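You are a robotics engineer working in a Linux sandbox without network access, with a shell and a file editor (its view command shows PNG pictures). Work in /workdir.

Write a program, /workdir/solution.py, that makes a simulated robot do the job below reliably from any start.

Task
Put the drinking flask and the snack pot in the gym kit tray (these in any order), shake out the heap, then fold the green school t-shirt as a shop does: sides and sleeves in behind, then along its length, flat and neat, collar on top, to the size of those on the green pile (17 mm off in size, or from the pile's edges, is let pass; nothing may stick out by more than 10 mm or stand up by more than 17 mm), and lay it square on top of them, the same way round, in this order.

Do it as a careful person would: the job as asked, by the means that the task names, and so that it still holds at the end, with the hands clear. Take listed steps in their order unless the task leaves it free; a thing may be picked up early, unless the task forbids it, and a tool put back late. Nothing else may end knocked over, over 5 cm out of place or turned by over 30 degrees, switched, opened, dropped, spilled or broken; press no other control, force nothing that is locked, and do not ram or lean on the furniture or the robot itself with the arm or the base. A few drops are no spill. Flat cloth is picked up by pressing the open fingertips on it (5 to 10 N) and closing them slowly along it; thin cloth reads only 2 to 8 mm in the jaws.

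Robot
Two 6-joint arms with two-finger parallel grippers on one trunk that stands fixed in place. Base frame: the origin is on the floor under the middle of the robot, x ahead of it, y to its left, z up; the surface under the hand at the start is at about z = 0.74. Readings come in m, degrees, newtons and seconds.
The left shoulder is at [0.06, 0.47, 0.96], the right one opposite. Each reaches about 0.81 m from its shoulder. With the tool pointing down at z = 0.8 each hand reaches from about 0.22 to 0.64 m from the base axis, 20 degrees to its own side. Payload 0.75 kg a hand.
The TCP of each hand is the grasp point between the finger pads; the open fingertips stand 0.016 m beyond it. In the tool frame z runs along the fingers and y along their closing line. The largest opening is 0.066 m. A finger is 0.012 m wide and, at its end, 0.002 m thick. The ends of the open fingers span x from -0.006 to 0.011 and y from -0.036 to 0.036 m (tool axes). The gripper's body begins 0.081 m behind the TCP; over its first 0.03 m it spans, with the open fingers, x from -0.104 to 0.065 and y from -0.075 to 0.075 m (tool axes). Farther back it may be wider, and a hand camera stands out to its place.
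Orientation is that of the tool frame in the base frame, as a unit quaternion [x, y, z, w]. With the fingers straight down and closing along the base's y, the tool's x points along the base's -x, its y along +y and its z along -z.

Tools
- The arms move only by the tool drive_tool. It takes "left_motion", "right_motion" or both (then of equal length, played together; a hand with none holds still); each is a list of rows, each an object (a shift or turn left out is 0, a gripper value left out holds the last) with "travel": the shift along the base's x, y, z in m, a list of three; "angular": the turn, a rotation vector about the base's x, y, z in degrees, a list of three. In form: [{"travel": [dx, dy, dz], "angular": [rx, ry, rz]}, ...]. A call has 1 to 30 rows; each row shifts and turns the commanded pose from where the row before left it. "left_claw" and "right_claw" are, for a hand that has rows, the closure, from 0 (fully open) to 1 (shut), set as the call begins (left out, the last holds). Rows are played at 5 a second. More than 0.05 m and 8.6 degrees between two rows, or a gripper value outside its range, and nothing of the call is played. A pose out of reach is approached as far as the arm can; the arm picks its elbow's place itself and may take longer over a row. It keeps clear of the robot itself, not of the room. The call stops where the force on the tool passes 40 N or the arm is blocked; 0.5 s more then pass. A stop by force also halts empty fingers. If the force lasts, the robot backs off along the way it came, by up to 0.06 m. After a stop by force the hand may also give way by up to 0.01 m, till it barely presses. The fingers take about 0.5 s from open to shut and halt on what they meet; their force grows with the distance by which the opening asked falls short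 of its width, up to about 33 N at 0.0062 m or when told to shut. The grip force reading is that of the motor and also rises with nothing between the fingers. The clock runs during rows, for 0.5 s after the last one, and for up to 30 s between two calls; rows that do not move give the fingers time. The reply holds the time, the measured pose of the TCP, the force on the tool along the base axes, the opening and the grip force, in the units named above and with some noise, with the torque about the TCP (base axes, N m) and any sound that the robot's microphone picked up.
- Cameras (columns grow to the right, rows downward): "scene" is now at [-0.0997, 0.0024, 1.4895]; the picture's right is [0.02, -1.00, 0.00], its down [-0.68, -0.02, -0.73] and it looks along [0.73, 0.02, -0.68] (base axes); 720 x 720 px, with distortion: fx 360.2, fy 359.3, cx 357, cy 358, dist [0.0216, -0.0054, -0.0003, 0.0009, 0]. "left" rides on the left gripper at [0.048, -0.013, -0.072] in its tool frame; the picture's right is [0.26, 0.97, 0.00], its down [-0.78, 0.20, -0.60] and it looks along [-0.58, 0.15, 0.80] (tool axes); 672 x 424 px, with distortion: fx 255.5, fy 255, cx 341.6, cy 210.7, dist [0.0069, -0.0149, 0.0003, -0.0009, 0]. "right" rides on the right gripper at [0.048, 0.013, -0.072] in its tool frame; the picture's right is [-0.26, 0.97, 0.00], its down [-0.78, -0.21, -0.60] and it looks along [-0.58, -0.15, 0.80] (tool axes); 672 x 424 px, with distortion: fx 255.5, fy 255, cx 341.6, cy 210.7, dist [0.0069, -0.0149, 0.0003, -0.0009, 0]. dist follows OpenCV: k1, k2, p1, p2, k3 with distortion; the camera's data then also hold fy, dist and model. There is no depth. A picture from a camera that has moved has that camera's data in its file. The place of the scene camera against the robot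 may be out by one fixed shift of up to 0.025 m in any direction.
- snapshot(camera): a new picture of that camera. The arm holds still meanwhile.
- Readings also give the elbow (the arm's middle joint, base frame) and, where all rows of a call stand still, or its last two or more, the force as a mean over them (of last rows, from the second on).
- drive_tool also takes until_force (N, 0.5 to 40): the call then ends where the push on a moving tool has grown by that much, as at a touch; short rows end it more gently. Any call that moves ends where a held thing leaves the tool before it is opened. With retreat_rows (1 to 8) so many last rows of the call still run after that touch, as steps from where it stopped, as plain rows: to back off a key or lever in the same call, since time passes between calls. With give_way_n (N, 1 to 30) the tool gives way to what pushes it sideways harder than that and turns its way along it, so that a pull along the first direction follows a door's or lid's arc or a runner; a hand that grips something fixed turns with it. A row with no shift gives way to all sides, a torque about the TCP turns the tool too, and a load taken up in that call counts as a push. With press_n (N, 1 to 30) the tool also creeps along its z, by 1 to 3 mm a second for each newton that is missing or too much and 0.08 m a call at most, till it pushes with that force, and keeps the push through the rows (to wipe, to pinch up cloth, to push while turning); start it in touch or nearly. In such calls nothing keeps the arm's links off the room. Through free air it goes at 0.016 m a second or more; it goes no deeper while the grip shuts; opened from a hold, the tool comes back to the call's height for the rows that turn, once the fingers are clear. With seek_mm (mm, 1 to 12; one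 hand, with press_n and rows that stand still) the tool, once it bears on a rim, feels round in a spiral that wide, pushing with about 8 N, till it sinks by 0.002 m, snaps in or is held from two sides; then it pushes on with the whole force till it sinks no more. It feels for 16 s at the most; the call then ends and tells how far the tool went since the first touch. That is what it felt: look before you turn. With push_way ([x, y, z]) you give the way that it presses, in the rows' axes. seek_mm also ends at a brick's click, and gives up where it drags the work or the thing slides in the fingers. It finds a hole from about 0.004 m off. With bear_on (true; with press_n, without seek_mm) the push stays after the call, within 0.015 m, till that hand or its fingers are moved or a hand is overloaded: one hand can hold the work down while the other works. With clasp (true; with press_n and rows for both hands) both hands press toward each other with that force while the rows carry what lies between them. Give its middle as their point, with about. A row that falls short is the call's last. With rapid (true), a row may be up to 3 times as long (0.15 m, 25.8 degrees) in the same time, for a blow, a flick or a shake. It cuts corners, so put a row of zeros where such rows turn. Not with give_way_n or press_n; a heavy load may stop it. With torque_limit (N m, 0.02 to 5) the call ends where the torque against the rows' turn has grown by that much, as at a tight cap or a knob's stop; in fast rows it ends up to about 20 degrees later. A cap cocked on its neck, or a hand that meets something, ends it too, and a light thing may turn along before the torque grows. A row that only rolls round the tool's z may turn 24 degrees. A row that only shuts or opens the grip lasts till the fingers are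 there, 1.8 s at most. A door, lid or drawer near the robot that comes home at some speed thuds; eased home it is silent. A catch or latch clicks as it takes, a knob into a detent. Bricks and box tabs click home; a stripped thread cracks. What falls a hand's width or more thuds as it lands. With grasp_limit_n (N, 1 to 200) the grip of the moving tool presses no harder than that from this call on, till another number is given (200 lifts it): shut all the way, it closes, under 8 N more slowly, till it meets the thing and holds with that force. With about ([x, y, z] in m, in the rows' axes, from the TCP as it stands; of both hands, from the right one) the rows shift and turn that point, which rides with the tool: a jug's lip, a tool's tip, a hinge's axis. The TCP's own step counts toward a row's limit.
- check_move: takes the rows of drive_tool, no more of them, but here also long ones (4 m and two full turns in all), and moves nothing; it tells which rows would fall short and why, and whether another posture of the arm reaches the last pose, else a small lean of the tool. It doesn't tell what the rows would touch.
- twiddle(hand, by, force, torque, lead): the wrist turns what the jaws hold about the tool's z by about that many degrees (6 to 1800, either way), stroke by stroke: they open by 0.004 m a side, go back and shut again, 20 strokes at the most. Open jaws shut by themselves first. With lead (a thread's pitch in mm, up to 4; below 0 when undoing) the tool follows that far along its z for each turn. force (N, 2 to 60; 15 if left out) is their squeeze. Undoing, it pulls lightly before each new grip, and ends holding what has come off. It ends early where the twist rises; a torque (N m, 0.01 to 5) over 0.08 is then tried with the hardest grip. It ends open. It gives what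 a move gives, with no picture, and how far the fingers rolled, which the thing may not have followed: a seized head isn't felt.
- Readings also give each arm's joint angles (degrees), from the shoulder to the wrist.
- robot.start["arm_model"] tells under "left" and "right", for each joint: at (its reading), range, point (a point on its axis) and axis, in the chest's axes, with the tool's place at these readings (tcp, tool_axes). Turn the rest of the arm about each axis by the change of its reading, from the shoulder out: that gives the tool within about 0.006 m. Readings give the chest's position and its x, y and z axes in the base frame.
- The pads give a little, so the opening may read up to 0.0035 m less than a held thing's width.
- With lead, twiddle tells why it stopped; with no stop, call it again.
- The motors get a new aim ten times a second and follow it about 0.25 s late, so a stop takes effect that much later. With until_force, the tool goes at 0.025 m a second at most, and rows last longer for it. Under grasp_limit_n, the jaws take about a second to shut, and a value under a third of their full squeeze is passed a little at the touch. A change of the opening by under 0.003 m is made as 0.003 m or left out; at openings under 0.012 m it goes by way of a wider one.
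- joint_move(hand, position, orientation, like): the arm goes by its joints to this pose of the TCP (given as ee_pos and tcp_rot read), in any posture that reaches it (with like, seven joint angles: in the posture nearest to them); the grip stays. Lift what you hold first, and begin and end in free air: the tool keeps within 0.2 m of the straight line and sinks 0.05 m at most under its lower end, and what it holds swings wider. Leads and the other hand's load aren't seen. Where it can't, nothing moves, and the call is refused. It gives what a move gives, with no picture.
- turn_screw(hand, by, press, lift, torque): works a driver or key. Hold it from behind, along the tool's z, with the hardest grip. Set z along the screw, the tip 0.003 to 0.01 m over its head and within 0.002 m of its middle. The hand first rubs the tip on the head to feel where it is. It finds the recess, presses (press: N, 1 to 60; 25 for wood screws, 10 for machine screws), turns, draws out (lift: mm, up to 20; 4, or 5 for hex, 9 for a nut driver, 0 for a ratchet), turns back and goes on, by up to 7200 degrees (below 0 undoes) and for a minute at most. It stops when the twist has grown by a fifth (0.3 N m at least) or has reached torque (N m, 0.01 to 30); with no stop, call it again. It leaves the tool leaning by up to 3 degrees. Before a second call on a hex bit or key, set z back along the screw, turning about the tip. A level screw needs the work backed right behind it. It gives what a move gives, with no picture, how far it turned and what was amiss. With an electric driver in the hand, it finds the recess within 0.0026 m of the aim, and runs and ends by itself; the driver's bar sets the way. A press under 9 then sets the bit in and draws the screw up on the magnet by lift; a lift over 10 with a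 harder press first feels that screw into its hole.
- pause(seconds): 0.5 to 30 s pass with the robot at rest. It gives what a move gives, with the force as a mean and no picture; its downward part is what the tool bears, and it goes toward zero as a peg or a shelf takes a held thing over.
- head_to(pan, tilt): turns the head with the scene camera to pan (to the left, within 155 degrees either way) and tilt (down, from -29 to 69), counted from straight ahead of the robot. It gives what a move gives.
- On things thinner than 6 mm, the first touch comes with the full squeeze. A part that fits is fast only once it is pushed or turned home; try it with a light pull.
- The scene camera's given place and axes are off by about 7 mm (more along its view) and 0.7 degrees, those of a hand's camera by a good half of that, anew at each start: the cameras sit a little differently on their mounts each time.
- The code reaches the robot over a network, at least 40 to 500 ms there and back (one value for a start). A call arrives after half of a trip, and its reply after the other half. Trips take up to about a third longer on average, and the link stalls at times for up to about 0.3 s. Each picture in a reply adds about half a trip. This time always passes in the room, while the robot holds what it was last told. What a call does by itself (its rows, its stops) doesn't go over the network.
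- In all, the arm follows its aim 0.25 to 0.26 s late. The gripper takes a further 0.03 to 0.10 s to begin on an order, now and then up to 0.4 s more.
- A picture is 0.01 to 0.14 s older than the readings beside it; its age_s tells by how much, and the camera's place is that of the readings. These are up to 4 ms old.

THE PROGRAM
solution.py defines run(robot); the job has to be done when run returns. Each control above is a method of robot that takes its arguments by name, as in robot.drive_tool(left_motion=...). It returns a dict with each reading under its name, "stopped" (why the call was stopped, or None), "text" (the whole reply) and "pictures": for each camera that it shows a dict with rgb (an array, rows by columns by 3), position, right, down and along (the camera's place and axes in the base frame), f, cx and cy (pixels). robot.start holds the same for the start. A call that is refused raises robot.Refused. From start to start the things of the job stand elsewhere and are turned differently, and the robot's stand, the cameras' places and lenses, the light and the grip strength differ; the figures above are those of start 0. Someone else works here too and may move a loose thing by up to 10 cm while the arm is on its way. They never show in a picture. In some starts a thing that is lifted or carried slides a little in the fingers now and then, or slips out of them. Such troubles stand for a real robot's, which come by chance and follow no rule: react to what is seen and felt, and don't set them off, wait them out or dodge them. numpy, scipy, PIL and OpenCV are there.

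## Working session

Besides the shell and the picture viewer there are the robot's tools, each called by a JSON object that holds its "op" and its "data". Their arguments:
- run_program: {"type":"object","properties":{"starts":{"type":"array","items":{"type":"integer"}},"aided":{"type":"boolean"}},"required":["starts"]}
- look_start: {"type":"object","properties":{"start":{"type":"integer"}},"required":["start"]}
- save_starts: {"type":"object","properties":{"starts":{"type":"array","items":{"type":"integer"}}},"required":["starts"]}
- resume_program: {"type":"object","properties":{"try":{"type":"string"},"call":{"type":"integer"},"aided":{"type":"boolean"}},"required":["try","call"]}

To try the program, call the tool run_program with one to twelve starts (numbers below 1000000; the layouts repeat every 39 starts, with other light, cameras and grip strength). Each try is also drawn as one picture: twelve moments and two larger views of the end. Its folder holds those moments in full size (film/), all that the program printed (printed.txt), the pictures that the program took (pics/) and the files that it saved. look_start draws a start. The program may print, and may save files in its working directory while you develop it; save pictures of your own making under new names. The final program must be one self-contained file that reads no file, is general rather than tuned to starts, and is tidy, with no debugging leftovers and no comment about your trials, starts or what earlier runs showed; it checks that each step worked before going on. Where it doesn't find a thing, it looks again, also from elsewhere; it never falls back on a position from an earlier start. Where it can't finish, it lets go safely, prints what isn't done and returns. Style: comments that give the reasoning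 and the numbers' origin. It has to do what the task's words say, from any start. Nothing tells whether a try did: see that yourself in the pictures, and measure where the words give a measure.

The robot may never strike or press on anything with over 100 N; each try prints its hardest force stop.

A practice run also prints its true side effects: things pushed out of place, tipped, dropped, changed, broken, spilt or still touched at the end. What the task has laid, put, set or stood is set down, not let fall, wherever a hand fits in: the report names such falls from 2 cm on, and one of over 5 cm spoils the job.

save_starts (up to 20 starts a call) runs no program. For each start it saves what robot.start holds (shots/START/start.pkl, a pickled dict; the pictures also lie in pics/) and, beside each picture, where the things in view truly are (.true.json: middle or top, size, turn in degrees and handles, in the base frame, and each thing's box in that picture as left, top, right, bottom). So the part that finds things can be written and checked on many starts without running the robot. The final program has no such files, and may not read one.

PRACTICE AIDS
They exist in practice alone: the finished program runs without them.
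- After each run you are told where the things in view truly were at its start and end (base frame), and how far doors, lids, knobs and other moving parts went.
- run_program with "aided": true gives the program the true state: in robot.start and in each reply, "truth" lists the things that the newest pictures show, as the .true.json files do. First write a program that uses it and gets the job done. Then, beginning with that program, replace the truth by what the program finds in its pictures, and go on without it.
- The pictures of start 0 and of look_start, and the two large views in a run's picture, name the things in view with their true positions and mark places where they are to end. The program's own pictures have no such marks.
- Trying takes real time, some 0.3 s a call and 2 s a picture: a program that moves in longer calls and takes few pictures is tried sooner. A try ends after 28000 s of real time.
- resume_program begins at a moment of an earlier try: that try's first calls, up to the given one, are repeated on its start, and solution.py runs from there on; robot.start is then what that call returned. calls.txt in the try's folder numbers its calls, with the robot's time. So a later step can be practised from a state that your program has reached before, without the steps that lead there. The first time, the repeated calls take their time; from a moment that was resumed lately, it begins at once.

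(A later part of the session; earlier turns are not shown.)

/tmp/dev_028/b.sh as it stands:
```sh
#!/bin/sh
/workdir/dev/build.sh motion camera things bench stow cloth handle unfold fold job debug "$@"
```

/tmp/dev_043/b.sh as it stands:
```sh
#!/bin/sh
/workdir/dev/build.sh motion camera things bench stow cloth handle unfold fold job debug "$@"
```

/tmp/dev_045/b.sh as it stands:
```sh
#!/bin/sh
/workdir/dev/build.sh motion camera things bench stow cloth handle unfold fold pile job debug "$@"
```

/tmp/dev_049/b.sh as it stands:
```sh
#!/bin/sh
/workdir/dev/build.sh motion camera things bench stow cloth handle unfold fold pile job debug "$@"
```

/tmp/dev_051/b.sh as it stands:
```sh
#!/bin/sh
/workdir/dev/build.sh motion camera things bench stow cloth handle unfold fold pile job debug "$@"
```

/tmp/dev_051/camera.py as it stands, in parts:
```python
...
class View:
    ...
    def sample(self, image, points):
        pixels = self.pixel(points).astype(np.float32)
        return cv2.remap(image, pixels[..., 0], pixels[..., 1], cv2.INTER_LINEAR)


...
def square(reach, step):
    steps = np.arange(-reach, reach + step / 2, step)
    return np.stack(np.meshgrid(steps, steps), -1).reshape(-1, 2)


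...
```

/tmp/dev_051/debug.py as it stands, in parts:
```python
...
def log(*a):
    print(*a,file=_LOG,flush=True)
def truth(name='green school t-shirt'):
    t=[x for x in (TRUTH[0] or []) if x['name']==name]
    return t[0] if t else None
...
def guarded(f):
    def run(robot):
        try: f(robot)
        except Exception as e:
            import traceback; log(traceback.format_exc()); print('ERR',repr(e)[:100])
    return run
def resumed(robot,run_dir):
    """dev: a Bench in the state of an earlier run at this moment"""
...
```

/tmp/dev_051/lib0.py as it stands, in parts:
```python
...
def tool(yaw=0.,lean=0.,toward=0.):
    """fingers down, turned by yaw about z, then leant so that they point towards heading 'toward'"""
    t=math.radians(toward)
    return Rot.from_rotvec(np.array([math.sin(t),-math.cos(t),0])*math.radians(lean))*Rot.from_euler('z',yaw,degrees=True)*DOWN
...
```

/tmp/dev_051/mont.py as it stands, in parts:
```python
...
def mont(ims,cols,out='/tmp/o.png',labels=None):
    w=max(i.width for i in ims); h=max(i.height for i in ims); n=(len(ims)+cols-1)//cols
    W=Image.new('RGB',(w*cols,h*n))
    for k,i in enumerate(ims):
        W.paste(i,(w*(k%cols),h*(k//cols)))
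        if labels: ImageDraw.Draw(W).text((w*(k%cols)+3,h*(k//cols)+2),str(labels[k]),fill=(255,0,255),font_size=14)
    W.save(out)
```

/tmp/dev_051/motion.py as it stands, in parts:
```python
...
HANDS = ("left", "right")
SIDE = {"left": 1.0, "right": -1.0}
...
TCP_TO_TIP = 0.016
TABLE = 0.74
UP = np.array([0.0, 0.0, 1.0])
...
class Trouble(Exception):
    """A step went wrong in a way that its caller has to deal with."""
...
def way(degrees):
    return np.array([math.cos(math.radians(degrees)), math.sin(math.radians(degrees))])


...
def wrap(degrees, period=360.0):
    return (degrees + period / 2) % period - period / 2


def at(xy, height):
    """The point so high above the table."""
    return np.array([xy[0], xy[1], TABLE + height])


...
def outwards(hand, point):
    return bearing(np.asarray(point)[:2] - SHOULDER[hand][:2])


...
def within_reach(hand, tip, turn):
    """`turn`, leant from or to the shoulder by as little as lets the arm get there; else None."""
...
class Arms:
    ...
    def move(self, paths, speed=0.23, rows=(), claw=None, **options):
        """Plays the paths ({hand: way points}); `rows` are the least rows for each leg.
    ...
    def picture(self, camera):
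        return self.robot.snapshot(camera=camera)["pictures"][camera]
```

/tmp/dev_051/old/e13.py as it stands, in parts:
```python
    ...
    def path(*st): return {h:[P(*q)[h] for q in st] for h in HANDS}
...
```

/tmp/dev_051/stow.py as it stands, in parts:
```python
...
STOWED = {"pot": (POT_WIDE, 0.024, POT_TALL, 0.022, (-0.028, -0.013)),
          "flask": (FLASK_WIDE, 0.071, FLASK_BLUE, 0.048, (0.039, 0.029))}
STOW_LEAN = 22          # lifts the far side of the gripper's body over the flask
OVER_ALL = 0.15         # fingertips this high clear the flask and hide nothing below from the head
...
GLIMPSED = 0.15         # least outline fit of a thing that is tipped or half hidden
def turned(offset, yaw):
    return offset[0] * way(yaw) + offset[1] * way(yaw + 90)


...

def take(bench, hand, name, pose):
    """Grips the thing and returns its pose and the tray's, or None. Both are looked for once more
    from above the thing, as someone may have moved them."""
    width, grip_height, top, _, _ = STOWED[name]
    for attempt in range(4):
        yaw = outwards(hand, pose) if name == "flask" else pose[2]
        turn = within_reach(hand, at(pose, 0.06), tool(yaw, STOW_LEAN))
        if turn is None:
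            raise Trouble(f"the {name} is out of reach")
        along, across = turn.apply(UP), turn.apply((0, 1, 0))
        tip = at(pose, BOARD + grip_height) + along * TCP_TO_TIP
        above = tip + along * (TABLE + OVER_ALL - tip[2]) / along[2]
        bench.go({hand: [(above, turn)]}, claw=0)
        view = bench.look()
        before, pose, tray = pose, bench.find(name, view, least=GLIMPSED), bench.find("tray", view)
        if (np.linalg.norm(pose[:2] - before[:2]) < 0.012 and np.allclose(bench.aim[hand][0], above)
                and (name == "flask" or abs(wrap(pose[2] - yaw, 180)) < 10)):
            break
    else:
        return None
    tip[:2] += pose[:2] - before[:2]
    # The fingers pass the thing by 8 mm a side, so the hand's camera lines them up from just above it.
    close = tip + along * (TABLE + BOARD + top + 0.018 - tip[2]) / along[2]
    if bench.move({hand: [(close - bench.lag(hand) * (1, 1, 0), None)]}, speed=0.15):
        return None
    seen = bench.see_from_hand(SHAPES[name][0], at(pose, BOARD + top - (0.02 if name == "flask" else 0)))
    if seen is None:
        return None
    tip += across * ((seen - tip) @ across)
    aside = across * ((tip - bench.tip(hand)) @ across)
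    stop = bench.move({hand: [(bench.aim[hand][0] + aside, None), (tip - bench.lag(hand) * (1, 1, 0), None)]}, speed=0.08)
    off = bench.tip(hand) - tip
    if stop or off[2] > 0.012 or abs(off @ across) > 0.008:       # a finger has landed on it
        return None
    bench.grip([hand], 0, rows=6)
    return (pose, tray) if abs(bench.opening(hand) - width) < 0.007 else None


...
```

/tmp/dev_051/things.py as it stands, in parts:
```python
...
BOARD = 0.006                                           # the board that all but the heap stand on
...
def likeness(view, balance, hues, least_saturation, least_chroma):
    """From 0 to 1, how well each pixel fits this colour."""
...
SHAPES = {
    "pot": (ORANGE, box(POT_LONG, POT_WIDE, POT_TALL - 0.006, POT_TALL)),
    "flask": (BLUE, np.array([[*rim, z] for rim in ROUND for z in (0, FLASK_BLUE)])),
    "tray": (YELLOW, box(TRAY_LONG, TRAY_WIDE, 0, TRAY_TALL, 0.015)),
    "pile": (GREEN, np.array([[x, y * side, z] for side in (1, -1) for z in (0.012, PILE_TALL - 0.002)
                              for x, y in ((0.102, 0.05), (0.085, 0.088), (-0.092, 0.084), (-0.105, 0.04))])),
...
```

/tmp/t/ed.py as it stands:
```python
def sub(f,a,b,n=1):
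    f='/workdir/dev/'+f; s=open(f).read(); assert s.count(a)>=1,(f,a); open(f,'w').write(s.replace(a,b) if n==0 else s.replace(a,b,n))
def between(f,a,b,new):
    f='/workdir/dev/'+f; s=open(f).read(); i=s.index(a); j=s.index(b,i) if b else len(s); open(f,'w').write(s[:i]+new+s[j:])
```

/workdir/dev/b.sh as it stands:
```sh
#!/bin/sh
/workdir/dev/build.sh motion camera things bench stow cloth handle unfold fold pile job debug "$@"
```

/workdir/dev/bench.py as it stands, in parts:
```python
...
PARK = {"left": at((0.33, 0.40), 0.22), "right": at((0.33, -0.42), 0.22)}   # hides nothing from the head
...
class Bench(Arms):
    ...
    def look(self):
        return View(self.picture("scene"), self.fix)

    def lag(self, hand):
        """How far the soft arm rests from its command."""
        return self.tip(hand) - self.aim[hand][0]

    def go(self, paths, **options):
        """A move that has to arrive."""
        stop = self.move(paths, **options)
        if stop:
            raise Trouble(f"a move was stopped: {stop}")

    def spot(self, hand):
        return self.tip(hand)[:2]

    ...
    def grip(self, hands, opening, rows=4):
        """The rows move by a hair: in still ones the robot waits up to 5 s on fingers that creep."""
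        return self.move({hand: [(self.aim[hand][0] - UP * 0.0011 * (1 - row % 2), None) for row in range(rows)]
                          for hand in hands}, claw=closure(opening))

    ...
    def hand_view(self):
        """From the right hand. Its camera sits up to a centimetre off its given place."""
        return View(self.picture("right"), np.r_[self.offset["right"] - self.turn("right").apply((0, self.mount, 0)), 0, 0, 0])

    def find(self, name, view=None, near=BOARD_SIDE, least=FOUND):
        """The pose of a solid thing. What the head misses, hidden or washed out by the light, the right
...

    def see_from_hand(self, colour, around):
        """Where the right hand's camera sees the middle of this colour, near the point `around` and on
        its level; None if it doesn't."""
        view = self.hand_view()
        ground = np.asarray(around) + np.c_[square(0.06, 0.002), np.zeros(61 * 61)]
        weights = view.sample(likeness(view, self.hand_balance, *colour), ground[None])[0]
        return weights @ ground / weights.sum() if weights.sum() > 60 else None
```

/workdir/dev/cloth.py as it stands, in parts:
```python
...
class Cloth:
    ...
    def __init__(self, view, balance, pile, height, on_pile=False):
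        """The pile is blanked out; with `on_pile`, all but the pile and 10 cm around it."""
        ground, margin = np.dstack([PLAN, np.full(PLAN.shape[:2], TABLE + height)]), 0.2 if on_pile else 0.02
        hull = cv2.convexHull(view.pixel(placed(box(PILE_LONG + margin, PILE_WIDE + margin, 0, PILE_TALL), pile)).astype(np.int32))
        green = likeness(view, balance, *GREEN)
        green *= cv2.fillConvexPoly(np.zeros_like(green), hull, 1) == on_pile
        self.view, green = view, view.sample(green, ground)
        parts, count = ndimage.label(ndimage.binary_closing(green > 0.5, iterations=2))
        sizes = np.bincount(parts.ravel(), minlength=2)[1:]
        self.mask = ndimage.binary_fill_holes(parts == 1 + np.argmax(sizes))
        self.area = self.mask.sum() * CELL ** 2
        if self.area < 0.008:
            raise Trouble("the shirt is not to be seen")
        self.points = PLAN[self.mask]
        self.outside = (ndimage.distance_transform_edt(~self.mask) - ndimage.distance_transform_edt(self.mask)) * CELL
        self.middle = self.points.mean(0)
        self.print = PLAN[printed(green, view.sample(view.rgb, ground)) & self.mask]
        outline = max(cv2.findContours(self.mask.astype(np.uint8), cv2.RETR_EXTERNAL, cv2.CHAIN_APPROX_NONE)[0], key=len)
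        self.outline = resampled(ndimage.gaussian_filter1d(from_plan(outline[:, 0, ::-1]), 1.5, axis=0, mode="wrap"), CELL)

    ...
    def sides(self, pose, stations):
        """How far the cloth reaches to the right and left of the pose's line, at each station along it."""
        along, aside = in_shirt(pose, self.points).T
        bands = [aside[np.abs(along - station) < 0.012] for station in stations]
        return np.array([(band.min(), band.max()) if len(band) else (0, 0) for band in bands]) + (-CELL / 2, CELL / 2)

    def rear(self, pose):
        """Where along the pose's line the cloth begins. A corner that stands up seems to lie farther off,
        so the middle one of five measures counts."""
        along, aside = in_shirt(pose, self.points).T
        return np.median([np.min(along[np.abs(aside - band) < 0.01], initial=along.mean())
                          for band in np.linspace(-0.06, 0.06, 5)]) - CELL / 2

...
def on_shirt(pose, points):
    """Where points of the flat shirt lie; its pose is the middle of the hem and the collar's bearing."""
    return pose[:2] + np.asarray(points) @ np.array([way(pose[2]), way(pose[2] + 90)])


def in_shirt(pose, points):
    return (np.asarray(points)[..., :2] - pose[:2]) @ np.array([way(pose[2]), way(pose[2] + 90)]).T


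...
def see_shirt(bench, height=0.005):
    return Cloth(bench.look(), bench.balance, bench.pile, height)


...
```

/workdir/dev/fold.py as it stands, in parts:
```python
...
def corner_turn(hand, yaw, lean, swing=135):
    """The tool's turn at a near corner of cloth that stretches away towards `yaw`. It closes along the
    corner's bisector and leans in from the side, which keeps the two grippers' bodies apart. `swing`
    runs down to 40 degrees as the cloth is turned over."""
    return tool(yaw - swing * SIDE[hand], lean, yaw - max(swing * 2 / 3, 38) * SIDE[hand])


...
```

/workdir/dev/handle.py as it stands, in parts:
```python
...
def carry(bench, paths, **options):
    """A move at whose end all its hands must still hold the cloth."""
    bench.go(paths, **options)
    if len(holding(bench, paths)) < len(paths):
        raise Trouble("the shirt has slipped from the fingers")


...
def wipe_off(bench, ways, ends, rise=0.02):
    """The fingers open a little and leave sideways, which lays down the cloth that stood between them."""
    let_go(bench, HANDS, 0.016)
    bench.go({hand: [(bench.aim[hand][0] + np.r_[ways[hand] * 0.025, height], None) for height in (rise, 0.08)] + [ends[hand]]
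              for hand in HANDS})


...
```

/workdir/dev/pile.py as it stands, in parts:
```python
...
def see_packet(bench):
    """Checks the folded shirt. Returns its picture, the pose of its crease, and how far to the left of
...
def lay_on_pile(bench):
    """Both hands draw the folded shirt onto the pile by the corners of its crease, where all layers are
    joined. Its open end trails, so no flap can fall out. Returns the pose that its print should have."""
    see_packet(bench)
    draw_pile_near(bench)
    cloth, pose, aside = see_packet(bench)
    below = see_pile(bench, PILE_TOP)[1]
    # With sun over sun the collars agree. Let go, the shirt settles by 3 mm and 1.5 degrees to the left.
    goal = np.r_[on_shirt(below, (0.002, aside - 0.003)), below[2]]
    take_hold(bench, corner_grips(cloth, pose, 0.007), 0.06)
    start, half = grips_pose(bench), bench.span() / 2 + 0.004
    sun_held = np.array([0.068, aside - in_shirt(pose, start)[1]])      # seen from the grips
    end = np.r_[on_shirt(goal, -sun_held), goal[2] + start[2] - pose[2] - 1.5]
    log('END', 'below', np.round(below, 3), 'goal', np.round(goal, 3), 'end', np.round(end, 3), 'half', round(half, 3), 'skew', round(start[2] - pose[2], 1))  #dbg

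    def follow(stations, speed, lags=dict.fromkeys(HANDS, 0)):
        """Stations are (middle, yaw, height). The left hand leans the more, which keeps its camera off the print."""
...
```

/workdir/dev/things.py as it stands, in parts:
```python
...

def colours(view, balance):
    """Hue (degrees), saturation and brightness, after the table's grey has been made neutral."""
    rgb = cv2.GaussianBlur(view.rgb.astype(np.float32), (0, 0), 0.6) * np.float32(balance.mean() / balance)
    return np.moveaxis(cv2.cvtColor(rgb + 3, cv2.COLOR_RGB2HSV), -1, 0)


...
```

```bash
cd /workdir/runs; for s in 36 47 58 64 38; do echo "== $s"; awk '/^STRIP/{c++} c>=2' 052_start$s/log.txt | awk '/^PACKET/{print; exit} {print}' | cut -c1-230 | tail -22; done
```

```text
== 36
STRIP [6.46000e-01 1.20000e-02 1.71163e+02] 0.406 [0.174 0.175 0.172 0.171 0.179 0.184 0.187]
[1615|252.6] press_on     L [0.29  0.147 0.773] e=[-1  5  3] l=13 F=[2 0 4] w=55.9 R [ 0.264 -0.015  0.782] e=[-4 -1 12] l=12 F=[1 3 3] w=55.9
[1619|254.0] press_on     L [0.288 0.146 0.747] e=[-5  8  1] l=12 F=[-4  5  5] w=55.9 R [ 0.264 -0.016  0.744] e=[-6 -4  9] l=12 F=[-3 -3  4] w=55.9
[1637|255.7] press        L [0.289 0.145 0.745] e=[-4  8  0] l=13 F=[-4  5  9] w=56.6 R [ 0.265 -0.015  0.743] e=[-6 -3  7] l=12 F=[-5 -8 11] w=56.8
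[1661|257.7] grip         L [0.289 0.141 0.746] e=[-4  4  6] l=13 F=[0 0 5] w=3.9 R [ 0.267 -0.013  0.743] e=[-4 -1  5] l=13 F=[-2 -4  5] w=3.9
[1676|258.8] fold_length  L [0.283 0.146 0.757] e=[-7  4 -3] l=17 F=[ 5 -7 -5] w=3.9 R [ 0.259 -0.017  0.752] e=[-7 -3 -8] l=16 F=[ 5 11 -6] w=3.9
[1694|260.5] fold_length  L [0.263 0.149 0.839] e=[-5  3 -1] l=29 F=[ 5 -7 -6] w=3.7 R [ 0.238 -0.014  0.833] e=[-5 -4 -7] l=28 F=[ 5 11 -4] w=3.9
  pic 167_scene.png [[0.589, 0.078, 0.774], [0.583, 0.031, 0.752], [0.276, 0.112, 0.826], [0.292, 0.034, 0.807]] [0.222, 0.057, 0.834] open 0.47 top 0.852
HEM [ 0.597  0.025 -8.837] half 0.079
[1743|264.7] fold_length  L [0.629 0.099 0.764] e=[-10   1  -1] l=46 F=[-11   4   6] w=3.5 R [ 0.602 -0.058  0.761] e=[-12   0  -4] l=45 F=[-8 -7  5] w=3.9
[1755|266.0] grip         L [0.631 0.102 0.762] e=[-8  3 -2] l=46 F=[-10   4   5] w=16.3 R [ 0.606 -0.06   0.76 ] e=[-8 -3 -4] l=45 F=[-10  -9   5] w=15.9
[1772|269.6] wipe_off     L [0.33  0.4   0.962] e=[0 0 2] l=1 F=[ 8 -2  0] w=16.3 R [ 0.329 -0.417  0.962] e=[-1  3  2] l=1 F=[8 2 0] w=15.9
  pic 171_scene.png [[0.6, 0.069, 0.756], [0.592, 0.028, 0.749], [0.604, 0.01, 0.743], [0.556, 0.126, 0.749]] [0.663, -0.006, 0.742] open 0.3 top 0.786
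  sun 0.93
PACKET [  0.441   0.054 -14.937] 0.232 [0.194 0.2   0.203 0.203 0.201 0.207 0.207] sun [-0.114 -0.015] 1275 bulge 0.0064
== 47
STRIP [6.49000e-01 3.40000e-02 1.83944e+02] 0.42 [0.162 0.174 0.179 0.184 0.181 0.184 0.179]
[1987|276.4] press_on     L [0.256 0.088 0.774] e=[-4  3  4] l=12 F=[ 1 -2  3] w=56.0 R [ 0.268 -0.066  0.774] e=[-3 -1  4] l=13 F=[1 2 3] w=56.0
[1993|277.9] press_on     L [0.256 0.089 0.745] e=[-8  8  2] l=12 F=[-5  6  4] w=56.0 R [ 0.268 -0.067  0.746] e=[-6 -2  1] l=13 F=[-1 -1  4] w=56.0
[2004|279.8] press        L [0.256 0.089 0.744] e=[-8  8  0] l=12 F=[-4  8  6] w=56.3 R [ 0.268 -0.066  0.743] e=[-5 -1 -1] l=13 F=[-2 -6 13] w=56.6
[2020|281.9] grip         L [0.257 0.088 0.744] e=[-7  7  5] l=12 F=[-2  1  2] w=3.2 R [ 0.27  -0.064  0.742] e=[-3  1  4] l=13 F=[2 3 5] w=5.4
[2029|283.2] fold_length  L [0.251 0.093 0.758] e=[-7  6 -2] l=17 F=[ 4 -9 -6] w=3.2 R [ 0.262 -0.066  0.752] e=[-7 -3 -8] l=16 F=[ 5  8 -6] w=5.1
[2043|285.2] fold_length  L [0.244 0.091 0.839] e=[-6  4 -1] l=28 F=[ 6 -8 -4] w=3.2 R [ 0.253 -0.065  0.833] e=[-7 -1 -7] l=28 F=[ 5  9 -4] w=5.0
  pic 164_scene.png [[0.597, 0.024, 0.745], [0.602, -0.004, 0.758], [0.301, 0.04, 0.801], [0.272, -0.035, 0.812]] [0.231, 0.006, 0.847] open 0.45 top 0.855
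HEM [0.606 0.024 3.944] half 0.075
[2085|289.8] fold_length  L [0.619 0.103 0.764] e=[-12   1  -1] l=43 F=[-10   5   5] w=3.0 R [ 0.629 -0.046  0.76 ] e=[-12   3  -5] l=46 F=[-14  -7   4] w=5.0
[2100|291.3] grip         L [0.621 0.106 0.762] e=[-10   4  -2] l=42 F=[-9  6  5] w=16.2 R [ 0.633 -0.049  0.757] e=[-9  0 -6] l=45 F=[-12  -6   4] w=16.0
[2114|295.2] wipe_off     L [0.327 0.401 0.966] e=[-3  1  6] l=1 F=[ 7 -2  0] w=16.2 R [ 0.329 -0.417  0.962] e=[-1  3  2] l=1 F=[8 2 0] w=15.8
  pic 168_scene.png [[0.608, 0.027, 0.745], [0.616, -0.003, 0.756], [0.586, -0.068, 0.741], [0.543, 0.064, 0.748]] [0.664, 0.018, 0.742] open 0.29 top 0.779
  sun 0.91
PACKET [0.436 0.006 3.77 ] 0.223 [0.187 0.187 0.187 0.19  0.192 0.194 0.197] sun [-0.108  0.005] 1303 bulge 0.0028
== 58
STRIP [6.38000e-01 6.00000e-03 1.72806e+02] 0.414 [0.177 0.176 0.171 0.172 0.174 0.177 0.178]
[1512|245.2] slide_strip  L [0.506 0.022 0.777] e=[-7  0 -3] l=12 F=[-3  3  2] w=0.0 R [0.287 0.047 0.786] e=[-4 -2  6] l=10 F=[1 3 4] w=0.0
[1518|246.7] slide_strip  L [0.512 0.022 0.752] e=[-8  1 -3] l=13 F=[-5  4  3] w=0.0 R [0.287 0.046 0.75 ] e=[-8 -5  4] l=10 F=[-2 -5  3] w=0.0
[1540|249.1] press        L [0.515 0.02  0.743] e=[ -5  -1 -12] l=14 F=[-3  3  9] w=0.0 R [0.288 0.047 0.733] e=[ -7  -4 -13] l=10 F=[-3 -6  6] w=0.0
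[1561|251.1] slide_strip  L [0.535 0.023 0.743] e=[-11  -7   3] l=17 F=[-8  7  8] w=0.0 R [0.308 0.036 0.732] e=[-14   7   2] l=11 F=[ 4 12  7] w=0.0
[1575|254.3] slide_strip  L [0.377 0.28  0.884] e=[-3  0 -6] l=15 F=[ 9 -4 -2] w=40.0 R [ 0.375 -0.221  0.883] e=[-5 -1 -7] l=15 F=[ 8  5 -3] w=40.0
  pic 158_scene.png [[0.68, 0.1, 0.764], [0.646, 0.032, 0.746], [0.32, 0.097, 0.752], [0.364, -0.001, 0.754]] [0.259, 0.039, 0.742] open 0.49 top 0.77
STRIP [6.5300e-01 2.7000e-02 1.7857e+02] 0.408 [0.176 0.174 0.172 0.171 0.173 0.174 0.176]
[1581|258.4] press_on     L [0.277 0.109 0.773] e=[-6  2  3] l=12 F=[ 2 -1  3] w=56.1 R [ 0.271 -0.044  0.772] e=[-8 -4  2] l=12 F=[2 1 4] w=56.1
[1587|259.8] press_on     L [0.279 0.11  0.745] e=[-10   5  -1] l=12 F=[-4  6  5] w=56.1 R [ 0.276 -0.044  0.742] e=[-11  -8  -4] l=12 F=[-4 -7  4] w=56.1
[1602|261.6] press        L [0.279 0.109 0.744] e=[-9  5 -1] l=12 F=[-4  6  7] w=56.7 R [ 0.277 -0.044  0.735] e=[-10  -8 -12] l=12 F=[ -6 -12  17] w=57.0
[1619|263.6] grip         L [0.281 0.108 0.745] e=[-8  3  5] l=12 F=[-4  4  3] w=3.4 R [ 0.278 -0.041  0.732] e=[-9 -5  2] l=12 F=[-3 -5  7] w=1.9
[1630|264.7] fold_length  L [0.271 0.11  0.757] e=[-10   3  -3] l=16 F=[ 6 -8 -5] w=3.7 R [ 0.268 -0.048  0.75 ] e=[ -9  -8 -10] l=16 F=[ 5 10 -6] w=1.9
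[1646|266.5] fold_length  L [0.25  0.109 0.838] e=[-7  2 -2] l=28 F=[ 5 -8 -3] w=3.4 R [ 0.248 -0.047  0.83 ] e=[ -5  -7 -10] l=28 F=[ 5  7 -4] w=1.5
  pic 165_scene.png [[0.618, 0.102, 0.767], [0.594, 0.039, 0.746], [0.279, 0.093, 0.821], [0.307, 0.011, 0.792]] [0.226, 0.041, 0.837] open 0.46 top 0.867
HEM [ 0.601  0.027 -1.43 ] half 0.073
[1693|270.8] fold_length  L [0.619 0.097 0.766] e=[-13  -3   1] l=44 F=[-10   4   6] w=3.4 R [ 0.614 -0.047  0.759] e=[-15  -1  -6] l=46 F=[-12  -8   5] w=1.5
[1713|272.1] grip         L [0.622 0.101 0.763] e=[-10   1  -1] l=44 F=[-4  3  5] w=16.4 R [ 0.618 -0.051  0.757] e=[-11  -5  -7] l=45 F=[-13  -8   4] w=15.5
[1735|275.7] wipe_off     L [0.324 0.397 0.964] e=[-6 -3  4] l=1 F=[ 7 -2  0] w=16.4 R [ 0.328 -0.421  0.96 ] e=[-2 -1  0] l=1 F=[7 0 1] w=15.5
  pic 169_scene.png [[0.627, 0.102, 0.75], [0.604, 0.039, 0.745], [0.529, -0.082, 0.741], [0.557, 0.063, 0.753]] [0.668, 0.042, 0.742] open 0.32 top 0.777
  sun 0.85
PACKET [ 0.437  0.021 -2.205] 0.232 [0.19  0.202 0.218 0.221 0.221 0.223 0.218] sun [-0.116 -0.005] 1283 bulge 0.0092
== 64
STRIP [6.50000e-01 2.20000e-02 1.76391e+02] 0.426 [0.168 0.17  0.165 0.168 0.17  0.163 0.178]
[1413|219.8] press_on     L [0.263 0.123 0.774] e=[-3  2  4] l=12 F=[ 2 -1  4] w=56.0 R [ 0.255 -0.028  0.78 ] e=[-2 -3 10] l=13 F=[0 3 4] w=56.0
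[1421|221.2] press_on     L [0.262 0.124 0.745] e=[-7  6  0] l=12 F=[-3  5  4] w=56.0 R [ 0.256 -0.03   0.744] e=[-3 -7  6] l=12 F=[-3 -6  5] w=56.1
[1436|222.9] press        L [0.262 0.124 0.743] e=[-7  6 -1] l=12 F=[-4  6  8] w=56.6 R [ 0.256 -0.03   0.744] e=[-3 -7  6] l=13 F=[-4 -8 11] w=56.7
[1461|225.0] grip         L [0.263 0.122 0.744] e=[-6  3  5] l=12 F=[-2  4  4] w=3.6 R [ 0.258 -0.027  0.744] e=[-1 -3  5] l=13 F=[-2 -4  5] w=4.3
[1474|226.2] fold_length  L [0.258 0.124 0.76 ] e=[-7  3  0] l=16 F=[ 5 -8 -6] w=3.5 R [ 0.253 -0.031  0.754] e=[-3 -5 -6] l=17 F=[ 5 10 -6] w=4.3
[1489|228.0] fold_length  L [0.255 0.123 0.84 ] e=[-5  2  0] l=29 F=[ 4 -7 -3] w=3.4 R [ 0.248 -0.028  0.834] e=[-2 -3 -6] l=29 F=[ 5 10 -4] w=4.2
  pic 152_scene.png [[0.617, 0.051, 0.757], [0.597, 0.022, 0.746], [0.272, 0.092, 0.812], [0.298, -0.005, 0.806]] [0.233, 0.054, 0.851] open 0.45 top 0.861
HEM [ 0.607  0.019 -3.609] half 0.073
[1536|232.3] fold_length  L [0.626 0.086 0.762] e=[-15  -4  -3] l=45 F=[-11   3   5] w=3.4 R [ 0.624 -0.055  0.762] e=[-8  2 -3] l=46 F=[-13  -8   4] w=4.2
[1551|233.7] grip         L [0.632 0.093 0.761] e=[-9  3 -3] l=45 F=[-12   4   5] w=16.4 R [ 0.628 -0.061  0.76 ] e=[-4 -5 -4] l=46 F=[-12 -10   4] w=16.2
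[1566|237.3] wipe_off     L [0.327 0.398 0.965] e=[-3 -2  5] l=1 F=[ 8 -2  1] w=16.4 R [ 0.334 -0.417  0.964] e=[4 3 4] l=1 F=[8 1 2] w=16.2
  pic 156_scene.png [[0.626, 0.049, 0.752], [0.603, 0.021, 0.745], [0.613, -0.043, 0.744], [0.545, 0.13, 0.743]] [0.672, 0.02, 0.742] open 0.29 top 0.778
  sun 0.72
PACKET [ 0.442  0.042 -8.825] 0.231 [0.176 0.189 0.188 0.195 0.192 0.177 0.184] sun [-0.112 -0.007] 1 bulge 0.0104
== 38
STRIP [6.56000e-01 2.40000e-02 1.76201e+02] 0.424 [0.17  0.175 0.18  0.181 0.178 0.179 0.183]
[1276|178.2] press_on     L [0.272 0.129 0.774] e=[-1  2  4] l=12 F=[ 1 -1  4] w=56.0 R [ 0.262 -0.029  0.777] e=[-1 -3  7] l=13 F=[0 1 4] w=56.0
[1283|179.4] press_on     L [0.272 0.129 0.746] e=[-3  5  2] l=12 F=[-2  4  4] w=56.0 R [ 0.261 -0.031  0.746] e=[-4 -7  5] l=12 F=[-4 -8  7] w=56.3
[1302|181.1] press        L [0.272 0.129 0.745] e=[-3  5  1] l=12 F=[-2  3  7] w=56.3 R [ 0.261 -0.031  0.746] e=[-4 -7  5] l=12 F=[ -5 -11   9] w=56.6
[1327|182.9] grip         L [0.272 0.129 0.745] e=[-3  4  5] l=12 F=[-1  2  4] w=2.5 R [ 0.262 -0.028  0.746] e=[-2 -4  4] l=13 F=[-4 -7  3] w=3.4
[1338|183.8] fold_length  L [0.268 0.131 0.758] e=[-4  4 -2] l=16 F=[ 6 -8 -6] w=2.5 R [ 0.257 -0.032  0.753] e=[-4 -6 -7] l=16 F=[ 5 10 -4] w=3.4
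[1362|185.4] fold_length  L [0.257 0.13  0.839] e=[-3  2 -1] l=28 F=[ 6 -8 -5] w=2.5 R [ 0.249 -0.03   0.834] e=[-1 -4 -6] l=29 F=[ 5  9 -5] w=3.4
  pic 127_scene.png [[0.619, 0.073, 0.771], [0.595, 0.026, 0.762], [0.285, 0.099, 0.811], [0.296, 0.019, 0.806]] [0.224, 0.046, 0.83] open 0.48 top 0.853
HEM [ 0.615  0.025 -3.799] half 0.077
[1415|189.4] fold_length  L [0.644 0.101 0.763] e=[-7  1 -2] l=45 F=[-13   6   6] w=2.2 R [ 0.634 -0.056  0.763] e=[-6 -2 -2] l=46 F=[-13  -9   4] w=3.4
[1427|190.7] grip         L [0.645 0.102 0.761] e=[-5  2 -2] l=45 F=[-10   5   5] w=16.2 R [ 0.635 -0.057  0.76 ] e=[-5 -3 -4] l=45 F=[-13  -9   4] w=16.5
[1440|194.1] wipe_off     L [0.332 0.399 0.964] e=[ 2 -1  4] l=2 F=[ 7 -1  1] w=16.2 R [ 0.332 -0.419  0.964] e=[2 1 4] l=1 F=[7 1 0] w=16.5
  pic 131_scene.png [[0.631, 0.072, 0.758], [0.607, 0.03, 0.747], [0.596, 0.064, 0.76], [0.554, 0.103, 0.749]] [0.674, 0.019, 0.742] open 0.29 top 0.776
  sun 0.92
PACKET [ 0.447  0.037 -4.331] 0.222 [0.191 0.19  0.192 0.192 0.191 0.19  0.191] sun [-0.101 -0.008] 1213 bulge 0.0013
```

```bash
cp -r /workdir/dev /tmp/dev_052; cd /workdir/dev; python3 - <<'E'
exec(open('/tmp/t/ed.py').read())
between('bench.py','    def see_from_hand',None,'''    def see_from_hand(self, colour, around):
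        """Where the right hand's camera sees the middle of this colour, near the point `around` and on
        its level; None if it doesn't. The patch's hull counts, as a highlight leaves a hole in it."""
        view = self.hand_view()
        ground = (np.asarray(around) + np.c_[square(0.06, 0.002), np.zeros(61 * 61)]).reshape(61, 61, 3)
        patch = largest_part(view.sample(likeness(view, self.hand_balance, *colour), ground) > 0.3)
        if patch.sum() < 60:
            return None
        hull = cv2.moments(cv2.convexHull(np.float32(ground[patch, :2] * 1000)))
        return np.array([hull["m10"], hull["m01"]]) / hull["m00"] / 1000
''')
sub('things.py','''def colours(view, balance):''','''def largest_part(mask):
    parts = ndimage.label(ndimage.binary_closing(mask, iterations=2))[0]
    return parts == 1 + np.argmax(np.bincount(parts.ravel(), minlength=2)[1:])


def colours(view, balance):''')
sub('cloth.py','''        parts, count = ndimage.label(ndimage.binary_closing(green > 0.5, iterations=2))
        sizes = np.bincount(parts.ravel(), minlength=2)[1:]
        self.mask = ndimage.binary_fill_holes(parts == 1 + np.argmax(sizes))
''','''        self.mask = ndimage.binary_fill_holes(largest_part(green > 0.5))
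''')
between('stow.py','def take(bench','    aside = across *','''def take(bench, hand, name, pose):
    """Grips the thing and returns its pose and the tray's, or None. Someone may move them meanwhile, so
    the head looks again when the hand is above the thing, and the hand's camera just before the grip."""
    width, grip_height, top, _, _ = STOWED[name]
    doubted = False
    for attempt in range(5):
        yaw = outwards(hand, pose) if name == "flask" else pose[2]
        turn = within_reach(hand, at(pose, 0.06), tool(yaw, STOW_LEAN))
        if turn is None:
            raise Trouble(f"the {name} is out of reach")
        along, across = turn.apply(UP), turn.apply((0, 1, 0))
        tip = at(pose, BOARD + grip_height) + along * TCP_TO_TIP
        above = tip + along * (TABLE + OVER_ALL - tip[2]) / along[2]
        bench.go({hand: [(above, turn)]}, claw=0)
        view = bench.look()
        before, pose, tray = pose, bench.find(name, view, least=GLIMPSED), bench.find("tray", view)
        if (np.linalg.norm(pose[:2] - before[:2]) > 0.012 or not np.allclose(bench.aim[hand][0], above)
                or name == "pot" and abs(wrap(pose[2] - yaw, 180)) > 10):
            continue
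        close = tip + along * (TABLE + BOARD + top + 0.018 - tip[2]) / along[2] + np.r_[pose[:2] - before[:2], 0]
        if bench.move({hand: [(close - bench.lag(hand) * (1, 1, 0), None)]}, speed=0.15):
            return None
        seen = bench.see_from_hand(SHAPES[name][0], at(pose, BOARD + top - 0.005))
        if seen is None:
            return None
        apart = turned(seen - pose[:2], -yaw)
        log('APART', name, np.round(apart, 4))  #dbg
        if doubted or np.all(np.abs(apart) < (0.02, 0.015)):
            break
        doubted = True
    else:
        return None
    # The fingers pass the thing by 8 mm a side. Across them both cameras are good to 4 mm; along them
    # the hand's is out by up to 10 mm.
    pose = np.r_[seen - turned(np.clip(apart * (1, 0.5), (-0.01, -0.004), (0.01, 0.004)), yaw), pose[2]]
    tip[:2] += pose[:2] - before[:2]
''')
sub('pile.py','goal = np.r_[on_shirt(below, (0.002, aside - 0.003)), below[2]]','goal = np.r_[on_shirt(below, (0, aside - 0.003)), below[2]]')
E
grep -n "225\.\|224\.\|226\." /workdir/runs/052_start64/calls.txt | cut -c1-200
```

```text
129:129 225.0 s drive_tool
130:130 226.2 s drive_tool
```

```bash
cd /workdir/dev; cat > e1.py <<'E'

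def turn_page(bench,pose,half,V):
    yaw=wrap(pose[2]-180)
    def follow(frame, stations, speed, **k):
        carry(bench, {hand: [(at(on_shirt(frame, (ahead, half * SIDE[hand])), height), corner_turn(hand, yaw, lean, swing))
                             for ahead, height, lean, swing in stations] for hand in HANDS}, speed=speed, **k)
    held = np.r_[(bench.spot("left") + bench.spot("right")) / 2, yaw]
    follow(held, [(0, 0.02, 18, 135)], 0.1)
    height=0.1
    follow(held, [(min(0.255 - held[0], 0), height, 20 + 100 * height, 128)], 0.1)
    cloth = see_shirt(bench, 0.008)
    drawn = cloth.rear(pose)
    hem = np.r_[on_shirt(pose, (drawn, cloth.sides(pose, drawn + np.array([0.03, 0.06])).mean())), yaw]
    log('HEM', np.round(hem, 3), 'half', round(half, 3))
    exec(open('/workdir/dev/variant.txt').read(), dict(globals(), **locals()))
    wipe_off(bench, {hand: way(yaw + 40 * SIDE[hand]) for hand in HANDS},
             {hand: (PARK[hand], tool(-20 * SIDE[hand])) for hand in HANDS}, rise=0.008)
    try: see_packet(bench)
    except Trouble as t: log('TROUBLE',t)
    t=truth(); log('TIPS',np.round(in_shirt(hem,np.array(t['own_corners'])),3).tolist(),'neck',np.round(in_shirt(hem,t['neck']),3),'top',t['top_z'],'size',t.get('size'))
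    bench.go({"left": [(at((0.55, 0.26), 0.09), tool(-90, 40))]}, claw=0); bench.picture("left")

def run(robot):
    b=resumed(robot,'052_start64')
    turn_page(b,np.array([0.65,0.022,176.391]),0.073,0)
run=guarded(run)
E
cat > variant.txt <<'E'
follow(hem, [(-0.3, 0.10, 35, 115), (-0.2, 0.095, 40, 95), (-0.1, 0.09, 46, 70), (-0.03, 0.08, 46, 52), (0.01, 0.045, 46, 42), (0.03, 0.025, 46, 38)], 0.22)
E
./b.sh e1
```

```text
(no output)
```

{"op": "resume_program", "data": {"try": "052_start64", "call": 129, "aided": true}}

```text
start 64: the program ran to its end; ended at 241 s after 9 calls; force stops 0; side effects: none; picture: runs/053_start64/film.png
truly, at the start (base frame, m): drinking flask middle [0.66, -0.23, 0.797], turned -89.0 degrees; gym tray top [0.62, -0.358, 0.75], turned -89.0 degrees; snack pot middle [0.572, -0.231, 0.762], turned -89.0 degrees; green school t-shirt middle [0.463, 0.159, 0.772], its own corners (two of the hem, then the upper outer ends) [[0.384, 0.155, 0.741], [0.456, 0.163, 0.741], [0.512, 0.061, 0.741], [0.408, 0.236, 0.741]], the middle of its top edge [0.547, 0.137, 0.745], 20% lying open; folded green t-shirt middle [0.381, -0.315, 0.777], turned -88.0 degrees; folded green t-shirt middle [0.391, -0.31, 0.756], turned -90.0 degrees; pile board middle [0.481, -0.308, 0.743], turned -89.0 degrees; gym kit tray middle [0.62, -0.358, 0.761], turned -89.0 degrees
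truly, at the end (base frame, m): drinking flask middle [0.651, -0.325, 0.801], turned -89.0 degrees; snack pot middle [0.591, -0.356, 0.782], turned -92.0 degrees; green school t-shirt middle [0.559, 0.019, 0.753], its own corners (two of the hem, then the upper outer ends) [[0.644, 0.046, 0.751], [0.623, 0.021, 0.745], [0.632, 0.054, 0.758], [0.589, -0.018, 0.749]], the middle of its top edge [0.674, 0.02, 0.742], 28% lying open; folded green t-shirt middle [0.381, -0.315, 0.777], turned -88.0 degrees; folded green t-shirt middle [0.391, -0.31, 0.756], turned -90.0 degrees; pile board middle [0.481, -0.308, 0.743], turned -89.0 degrees; gym kit tray middle [0.62, -0.358, 0.761], turned -89.0 degrees
```

```bash
cd /workdir/runs/053_start64; cut -c1-220 log.txt; ls pics | tail -5; cat /tmp/t/crop.py | head -20
```

```text
resume at 225.0 ['arm_model', 'chest axes', 'chest position', 'clock']
[1091|226.2] turn_page    L [0.258 0.122 0.759] e=[-7  2 -1] l=16 F=[ 6 -8 -5] w=3.5 R [ 0.253 -0.032  0.754] e=[-3 -6 -6] l=17 F=[ 5 11 -5] w=4.3
[1107|228.0] turn_page    L [0.256 0.122 0.84 ] e=[-3  2  0] l=29 F=[ 5 -8 -4] w=3.4 R [ 0.248 -0.028  0.834] e=[-2 -3 -6] l=29 F=[ 4 10 -3] w=4.2
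  pic 162_scene.png [[0.617, 0.051, 0.757], [0.597, 0.022, 0.746], [0.273, 0.091, 0.812], [0.298, -0.006, 0.806]] [0.233, 0.054, 0.85] open 0.45 top 0.861
HEM [ 0.607  0.018 -3.609] half 0.073
[1148|232.4] <module>     L [0.627 0.085 0.763] e=[-15  -5  -2] l=45 F=[-8  2  6] w=3.4 R [ 0.625 -0.056  0.761] e=[-8  1 -4] l=46 F=[-12  -8   4] w=4.2
[1161|233.8] grip         L [0.632 0.092 0.763] e=[-10   3  -1] l=45 F=[-8  3  5] w=16.4 R [ 0.628 -0.061  0.76 ] e=[-4 -5 -4] l=46 F=[-11  -8   4] w=16.2
[1178|237.4] wipe_off     L [0.327 0.398 0.965] e=[-3 -2  5] l=1 F=[ 7 -2  1] w=16.4 R [ 0.334 -0.417  0.964] e=[4 3 4] l=1 F=[8 1 1] w=16.2
  pic 166_scene.png [[0.644, 0.046, 0.751], [0.623, 0.021, 0.745], [0.632, 0.054, 0.758], [0.589, -0.018, 0.749]] [0.674, 0.02, 0.742] open 0.28 top 0.775
  sun 0.81
PACKET [ 0.449  0.032 -6.301] 0.219 [0.179 0.179 0.174 0.177 0.177 0.177 0.185] sun [-0.106 -0.007] 1605 bulge 0.0057
TIPS [[0.035, 0.03], [0.016, 0.004], [0.023, 0.037], [-0.016, -0.037]] neck [0.067 0.006] top 0.775 size None
[1184|240.8] turn_page    L [0.541 0.26  0.831] e=[-9  0  1] l=40 F=[-10   1   2] w=65.5
  pic 168_left.png
162_scene.png
166_scene.json
166_scene.png
168_left.json
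168_left.png
"""crop.py cols scale x0,y0,x1,y1 RUN:START:PIC,... : raw crops"""
import sys,glob; sys.path.insert(0,'/workdir/dev')
from off import *
cols,sc=int(sys.argv[1]),float(sys.argv[2]); box=tuple(map(int,sys.argv[3].split(','))); ims=[];L=[]
for it in sys.argv[4].split(','):
    r,s,n=it.split(':'); f=glob.glob(rundir(r,s)+'/pics/%03d_*.png'%int(n))[0]
    im=Image.open(f).convert('RGB'); im=im.crop(box) if 'scene' in f else im
    w=int((box[2]-box[0])*sc); ims.append(im.resize((w,int(im.height*w/im.width)),Image.BICUBIC)); L.append(it)
mont(ims,cols,'/tmp/p.png',L)
```

```bash
cd /tmp/t; python3 crop.py 3 3.2 270,240,450,420 052:64:156,053:64:166,053:64:168
```

```text
(no output)
```

View /tmp/p.png

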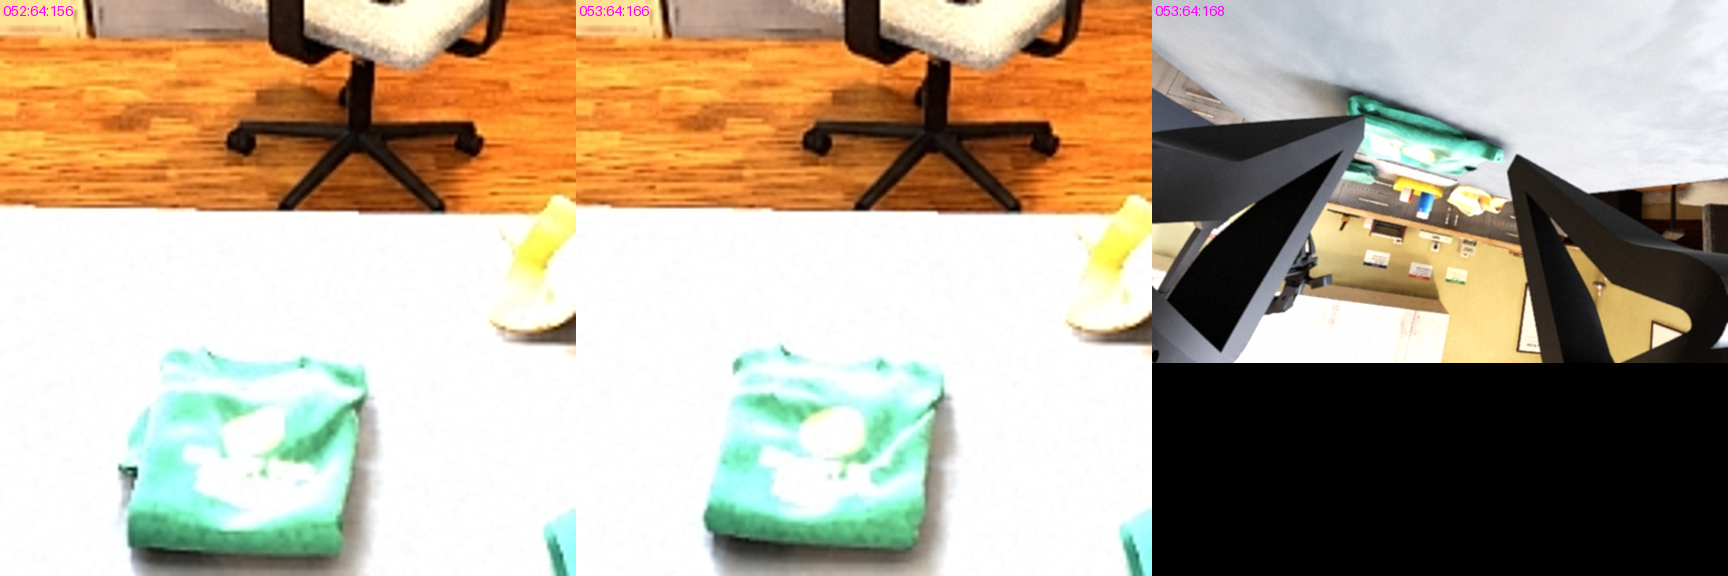

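```bash
cd /workdir/dev; cat > variant.txt <<'E'
follow(hem, [(-0.3, 0.11, 35, 115), (-0.2, 0.115, 40, 95), (-0.1, 0.11, 46, 70), (-0.025, 0.09, 46, 52), (0.02, 0.045, 46, 42), (0.04, 0.025, 46, 38)], 0.22)
E
```

```text
(no output)
```

{"op": "resume_program", "data": {"try": "052_start64", "call": 129, "aided": true}}

```text
start 64: the program ran to its end; ended at 241 s after 9 calls; force stops 0; side effects: none; picture: runs/054_start64/film.png
truly, at the start (base frame, m): drinking flask middle [0.66, -0.23, 0.797], turned -89.0 degrees; gym tray top [0.62, -0.358, 0.75], turned -89.0 degrees; snack pot middle [0.572, -0.231, 0.762], turned -89.0 degrees; green school t-shirt middle [0.463, 0.159, 0.772], its own corners (two of the hem, then the upper outer ends) [[0.384, 0.155, 0.741], [0.456, 0.163, 0.741], [0.512, 0.061, 0.741], [0.408, 0.236, 0.741]], the middle of its top edge [0.547, 0.137, 0.745], 20% lying open; folded green t-shirt middle [0.381, -0.315, 0.777], turned -88.0 degrees; folded green t-shirt middle [0.391, -0.31, 0.756], turned -90.0 degrees; pile board middle [0.481, -0.308, 0.743], turned -89.0 degrees; gym kit tray middle [0.62, -0.358, 0.761], turned -89.0 degrees
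truly, at the end (base frame, m): drinking flask middle [0.651, -0.325, 0.801], turned -89.0 degrees; snack pot middle [0.591, -0.356, 0.782], turned -92.0 degrees; green school t-shirt middle [0.565, 0.019, 0.753], its own corners (two of the hem, then the upper outer ends) [[0.643, 0.046, 0.75], [0.622, 0.021, 0.745], [0.64, 0.054, 0.758], [0.581, 0.006, 0.748]], the middle of its top edge [0.684, 0.021, 0.742], 28% lying open; folded green t-shirt middle [0.381, -0.315, 0.777], turned -88.0 degrees; folded green t-shirt middle [0.391, -0.31, 0.756], turned -90.0 degrees; pile board middle [0.481, -0.308, 0.743], turned -89.0 degrees; gym kit tray middle [0.62, -0.358, 0.761], turned -89.0 degrees
```

```bash
cd /workdir/dev; grep 'PACKET\|TIPS\|TROUBLE\|module' ../runs/054_start64/log.txt | cut -c1-200; cat > variant.txt <<'E'
follow(hem, [(-0.3, 0.10, 35, 115), (-0.2, 0.095, 40, 95), (-0.1, 0.09, 46, 70), (-0.02, 0.08, 46, 52), (0.022, 0.05, 46, 42), (0.042, 0.025, 46, 38)], 0.5, rapid=True)
E
```

```text
[ 100|232.3] <module>     L [0.637 0.086 0.763] e=[-15  -3  -2] l=45 F=[-13   4   6] w=3.4 R [ 0.634 -0.055  0.761] e=[-9  2 -4] l=46 F=[-14  -8   4] w=4.2
PACKET [ 0.454  0.031 -6.168] 0.226 [0.176 0.176 0.177 0.176 0.179 0.18  0.189] sun [-0.108 -0.003] 0 bulge 0.0068
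TIPS [[0.034, 0.03], [0.015, 0.003], [0.031, 0.037], [-0.025, -0.014]] neck [0.077 0.007] top 0.774 size None
```

{"op": "resume_program", "data": {"try": "052_start64", "call": 129, "aided": true}}

```text
start 64: the program ran to its end; ended at 240 s after 9 calls; force stops 0; side effects: none; picture: runs/055_start64/film.png
truly, at the start (base frame, m): drinking flask middle [0.66, -0.23, 0.797], turned -89.0 degrees; gym tray top [0.62, -0.358, 0.75], turned -89.0 degrees; snack pot middle [0.572, -0.231, 0.762], turned -89.0 degrees; green school t-shirt middle [0.463, 0.159, 0.772], its own corners (two of the hem, then the upper outer ends) [[0.384, 0.155, 0.741], [0.456, 0.163, 0.741], [0.512, 0.061, 0.741], [0.408, 0.236, 0.741]], the middle of its top edge [0.547, 0.137, 0.745], 20% lying open; folded green t-shirt middle [0.381, -0.315, 0.777], turned -88.0 degrees; folded green t-shirt middle [0.391, -0.31, 0.756], turned -90.0 degrees; pile board middle [0.481, -0.308, 0.743], turned -89.0 degrees; gym kit tray middle [0.62, -0.358, 0.761], turned -89.0 degrees
truly, at the end (base frame, m): drinking flask middle [0.651, -0.325, 0.801], turned -89.0 degrees; snack pot middle [0.591, -0.356, 0.782], turned -92.0 degrees; green school t-shirt middle [0.568, 0.019, 0.752], its own corners (two of the hem, then the upper outer ends) [[0.644, 0.045, 0.747], [0.624, 0.021, 0.745], [0.646, 0.052, 0.756], [0.603, -0.02, 0.749]], the middle of its top edge [0.686, 0.019, 0.742], 28% lying open; folded green t-shirt middle [0.381, -0.315, 0.777], turned -88.0 degrees; folded green t-shirt middle [0.391, -0.31, 0.756], turned -90.0 degrees; pile board middle [0.481, -0.308, 0.743], turned -89.0 degrees; gym kit tray middle [0.62, -0.358, 0.761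], turned -89.0 degrees
```

```bash
cd /workdir/dev; grep 'PACKET\|TIPS\|TROUBLE\|module' ../runs/055_start64/log.txt | cut -c1-200
```

```text
[ 102|231.0] <module>     L [0.64  0.085 0.761] e=[-14  -3  -4] l=45 F=[-12   4   6] w=3.4 R [ 0.635 -0.056  0.762] e=[-9  1 -3] l=46 F=[-13  -8   4] w=4.2
PACKET [ 0.456  0.032 -7.369] 0.229 [0.178 0.177 0.174 0.177 0.176 0.179 0.187] sun [-0.108 -0.004] 2361 bulge 0.0055
TIPS [[0.035, 0.029], [0.017, 0.003], [0.037, 0.036], [-0.002, -0.039]] neck [0.079 0.005] top 0.772 size None
```

```bash
cd /tmp/t; ls /workdir/runs/055_start64/pics/*.png | tail -3; python3 - <<'E'
import glob
from PIL import Image
import sys; sys.path.insert(0,'/workdir/dev')
from off import *
ims=[];L=[]
for r in ('053','054','055'):
    f=sorted(glob.glob(f'/workdir/runs/{r}_start64/pics/*_left.png'))[-1]
    im=Image.open(f).convert('RGB').crop((210,90,450,220)).rotate(180).resize((720,390),Image.BICUBIC); ims.append(im); L.append(r)
    f=sorted(glob.glob(f'/workdir/runs/{r}_start64/pics/*_scene.png'))[-1]
    im=Image.open(f).convert('RGB').crop((285,340,415,420)).resize((634,390),Image.BICUBIC); ims.append(im); L.append(r)
mont(ims,2,'/tmp/p.png',L)
E
```

```text
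/workdir/runs/055_start64/pics/162_scene.png
/workdir/runs/055_start64/pics/166_scene.png
/workdir/runs/055_start64/pics/168_left.png
```

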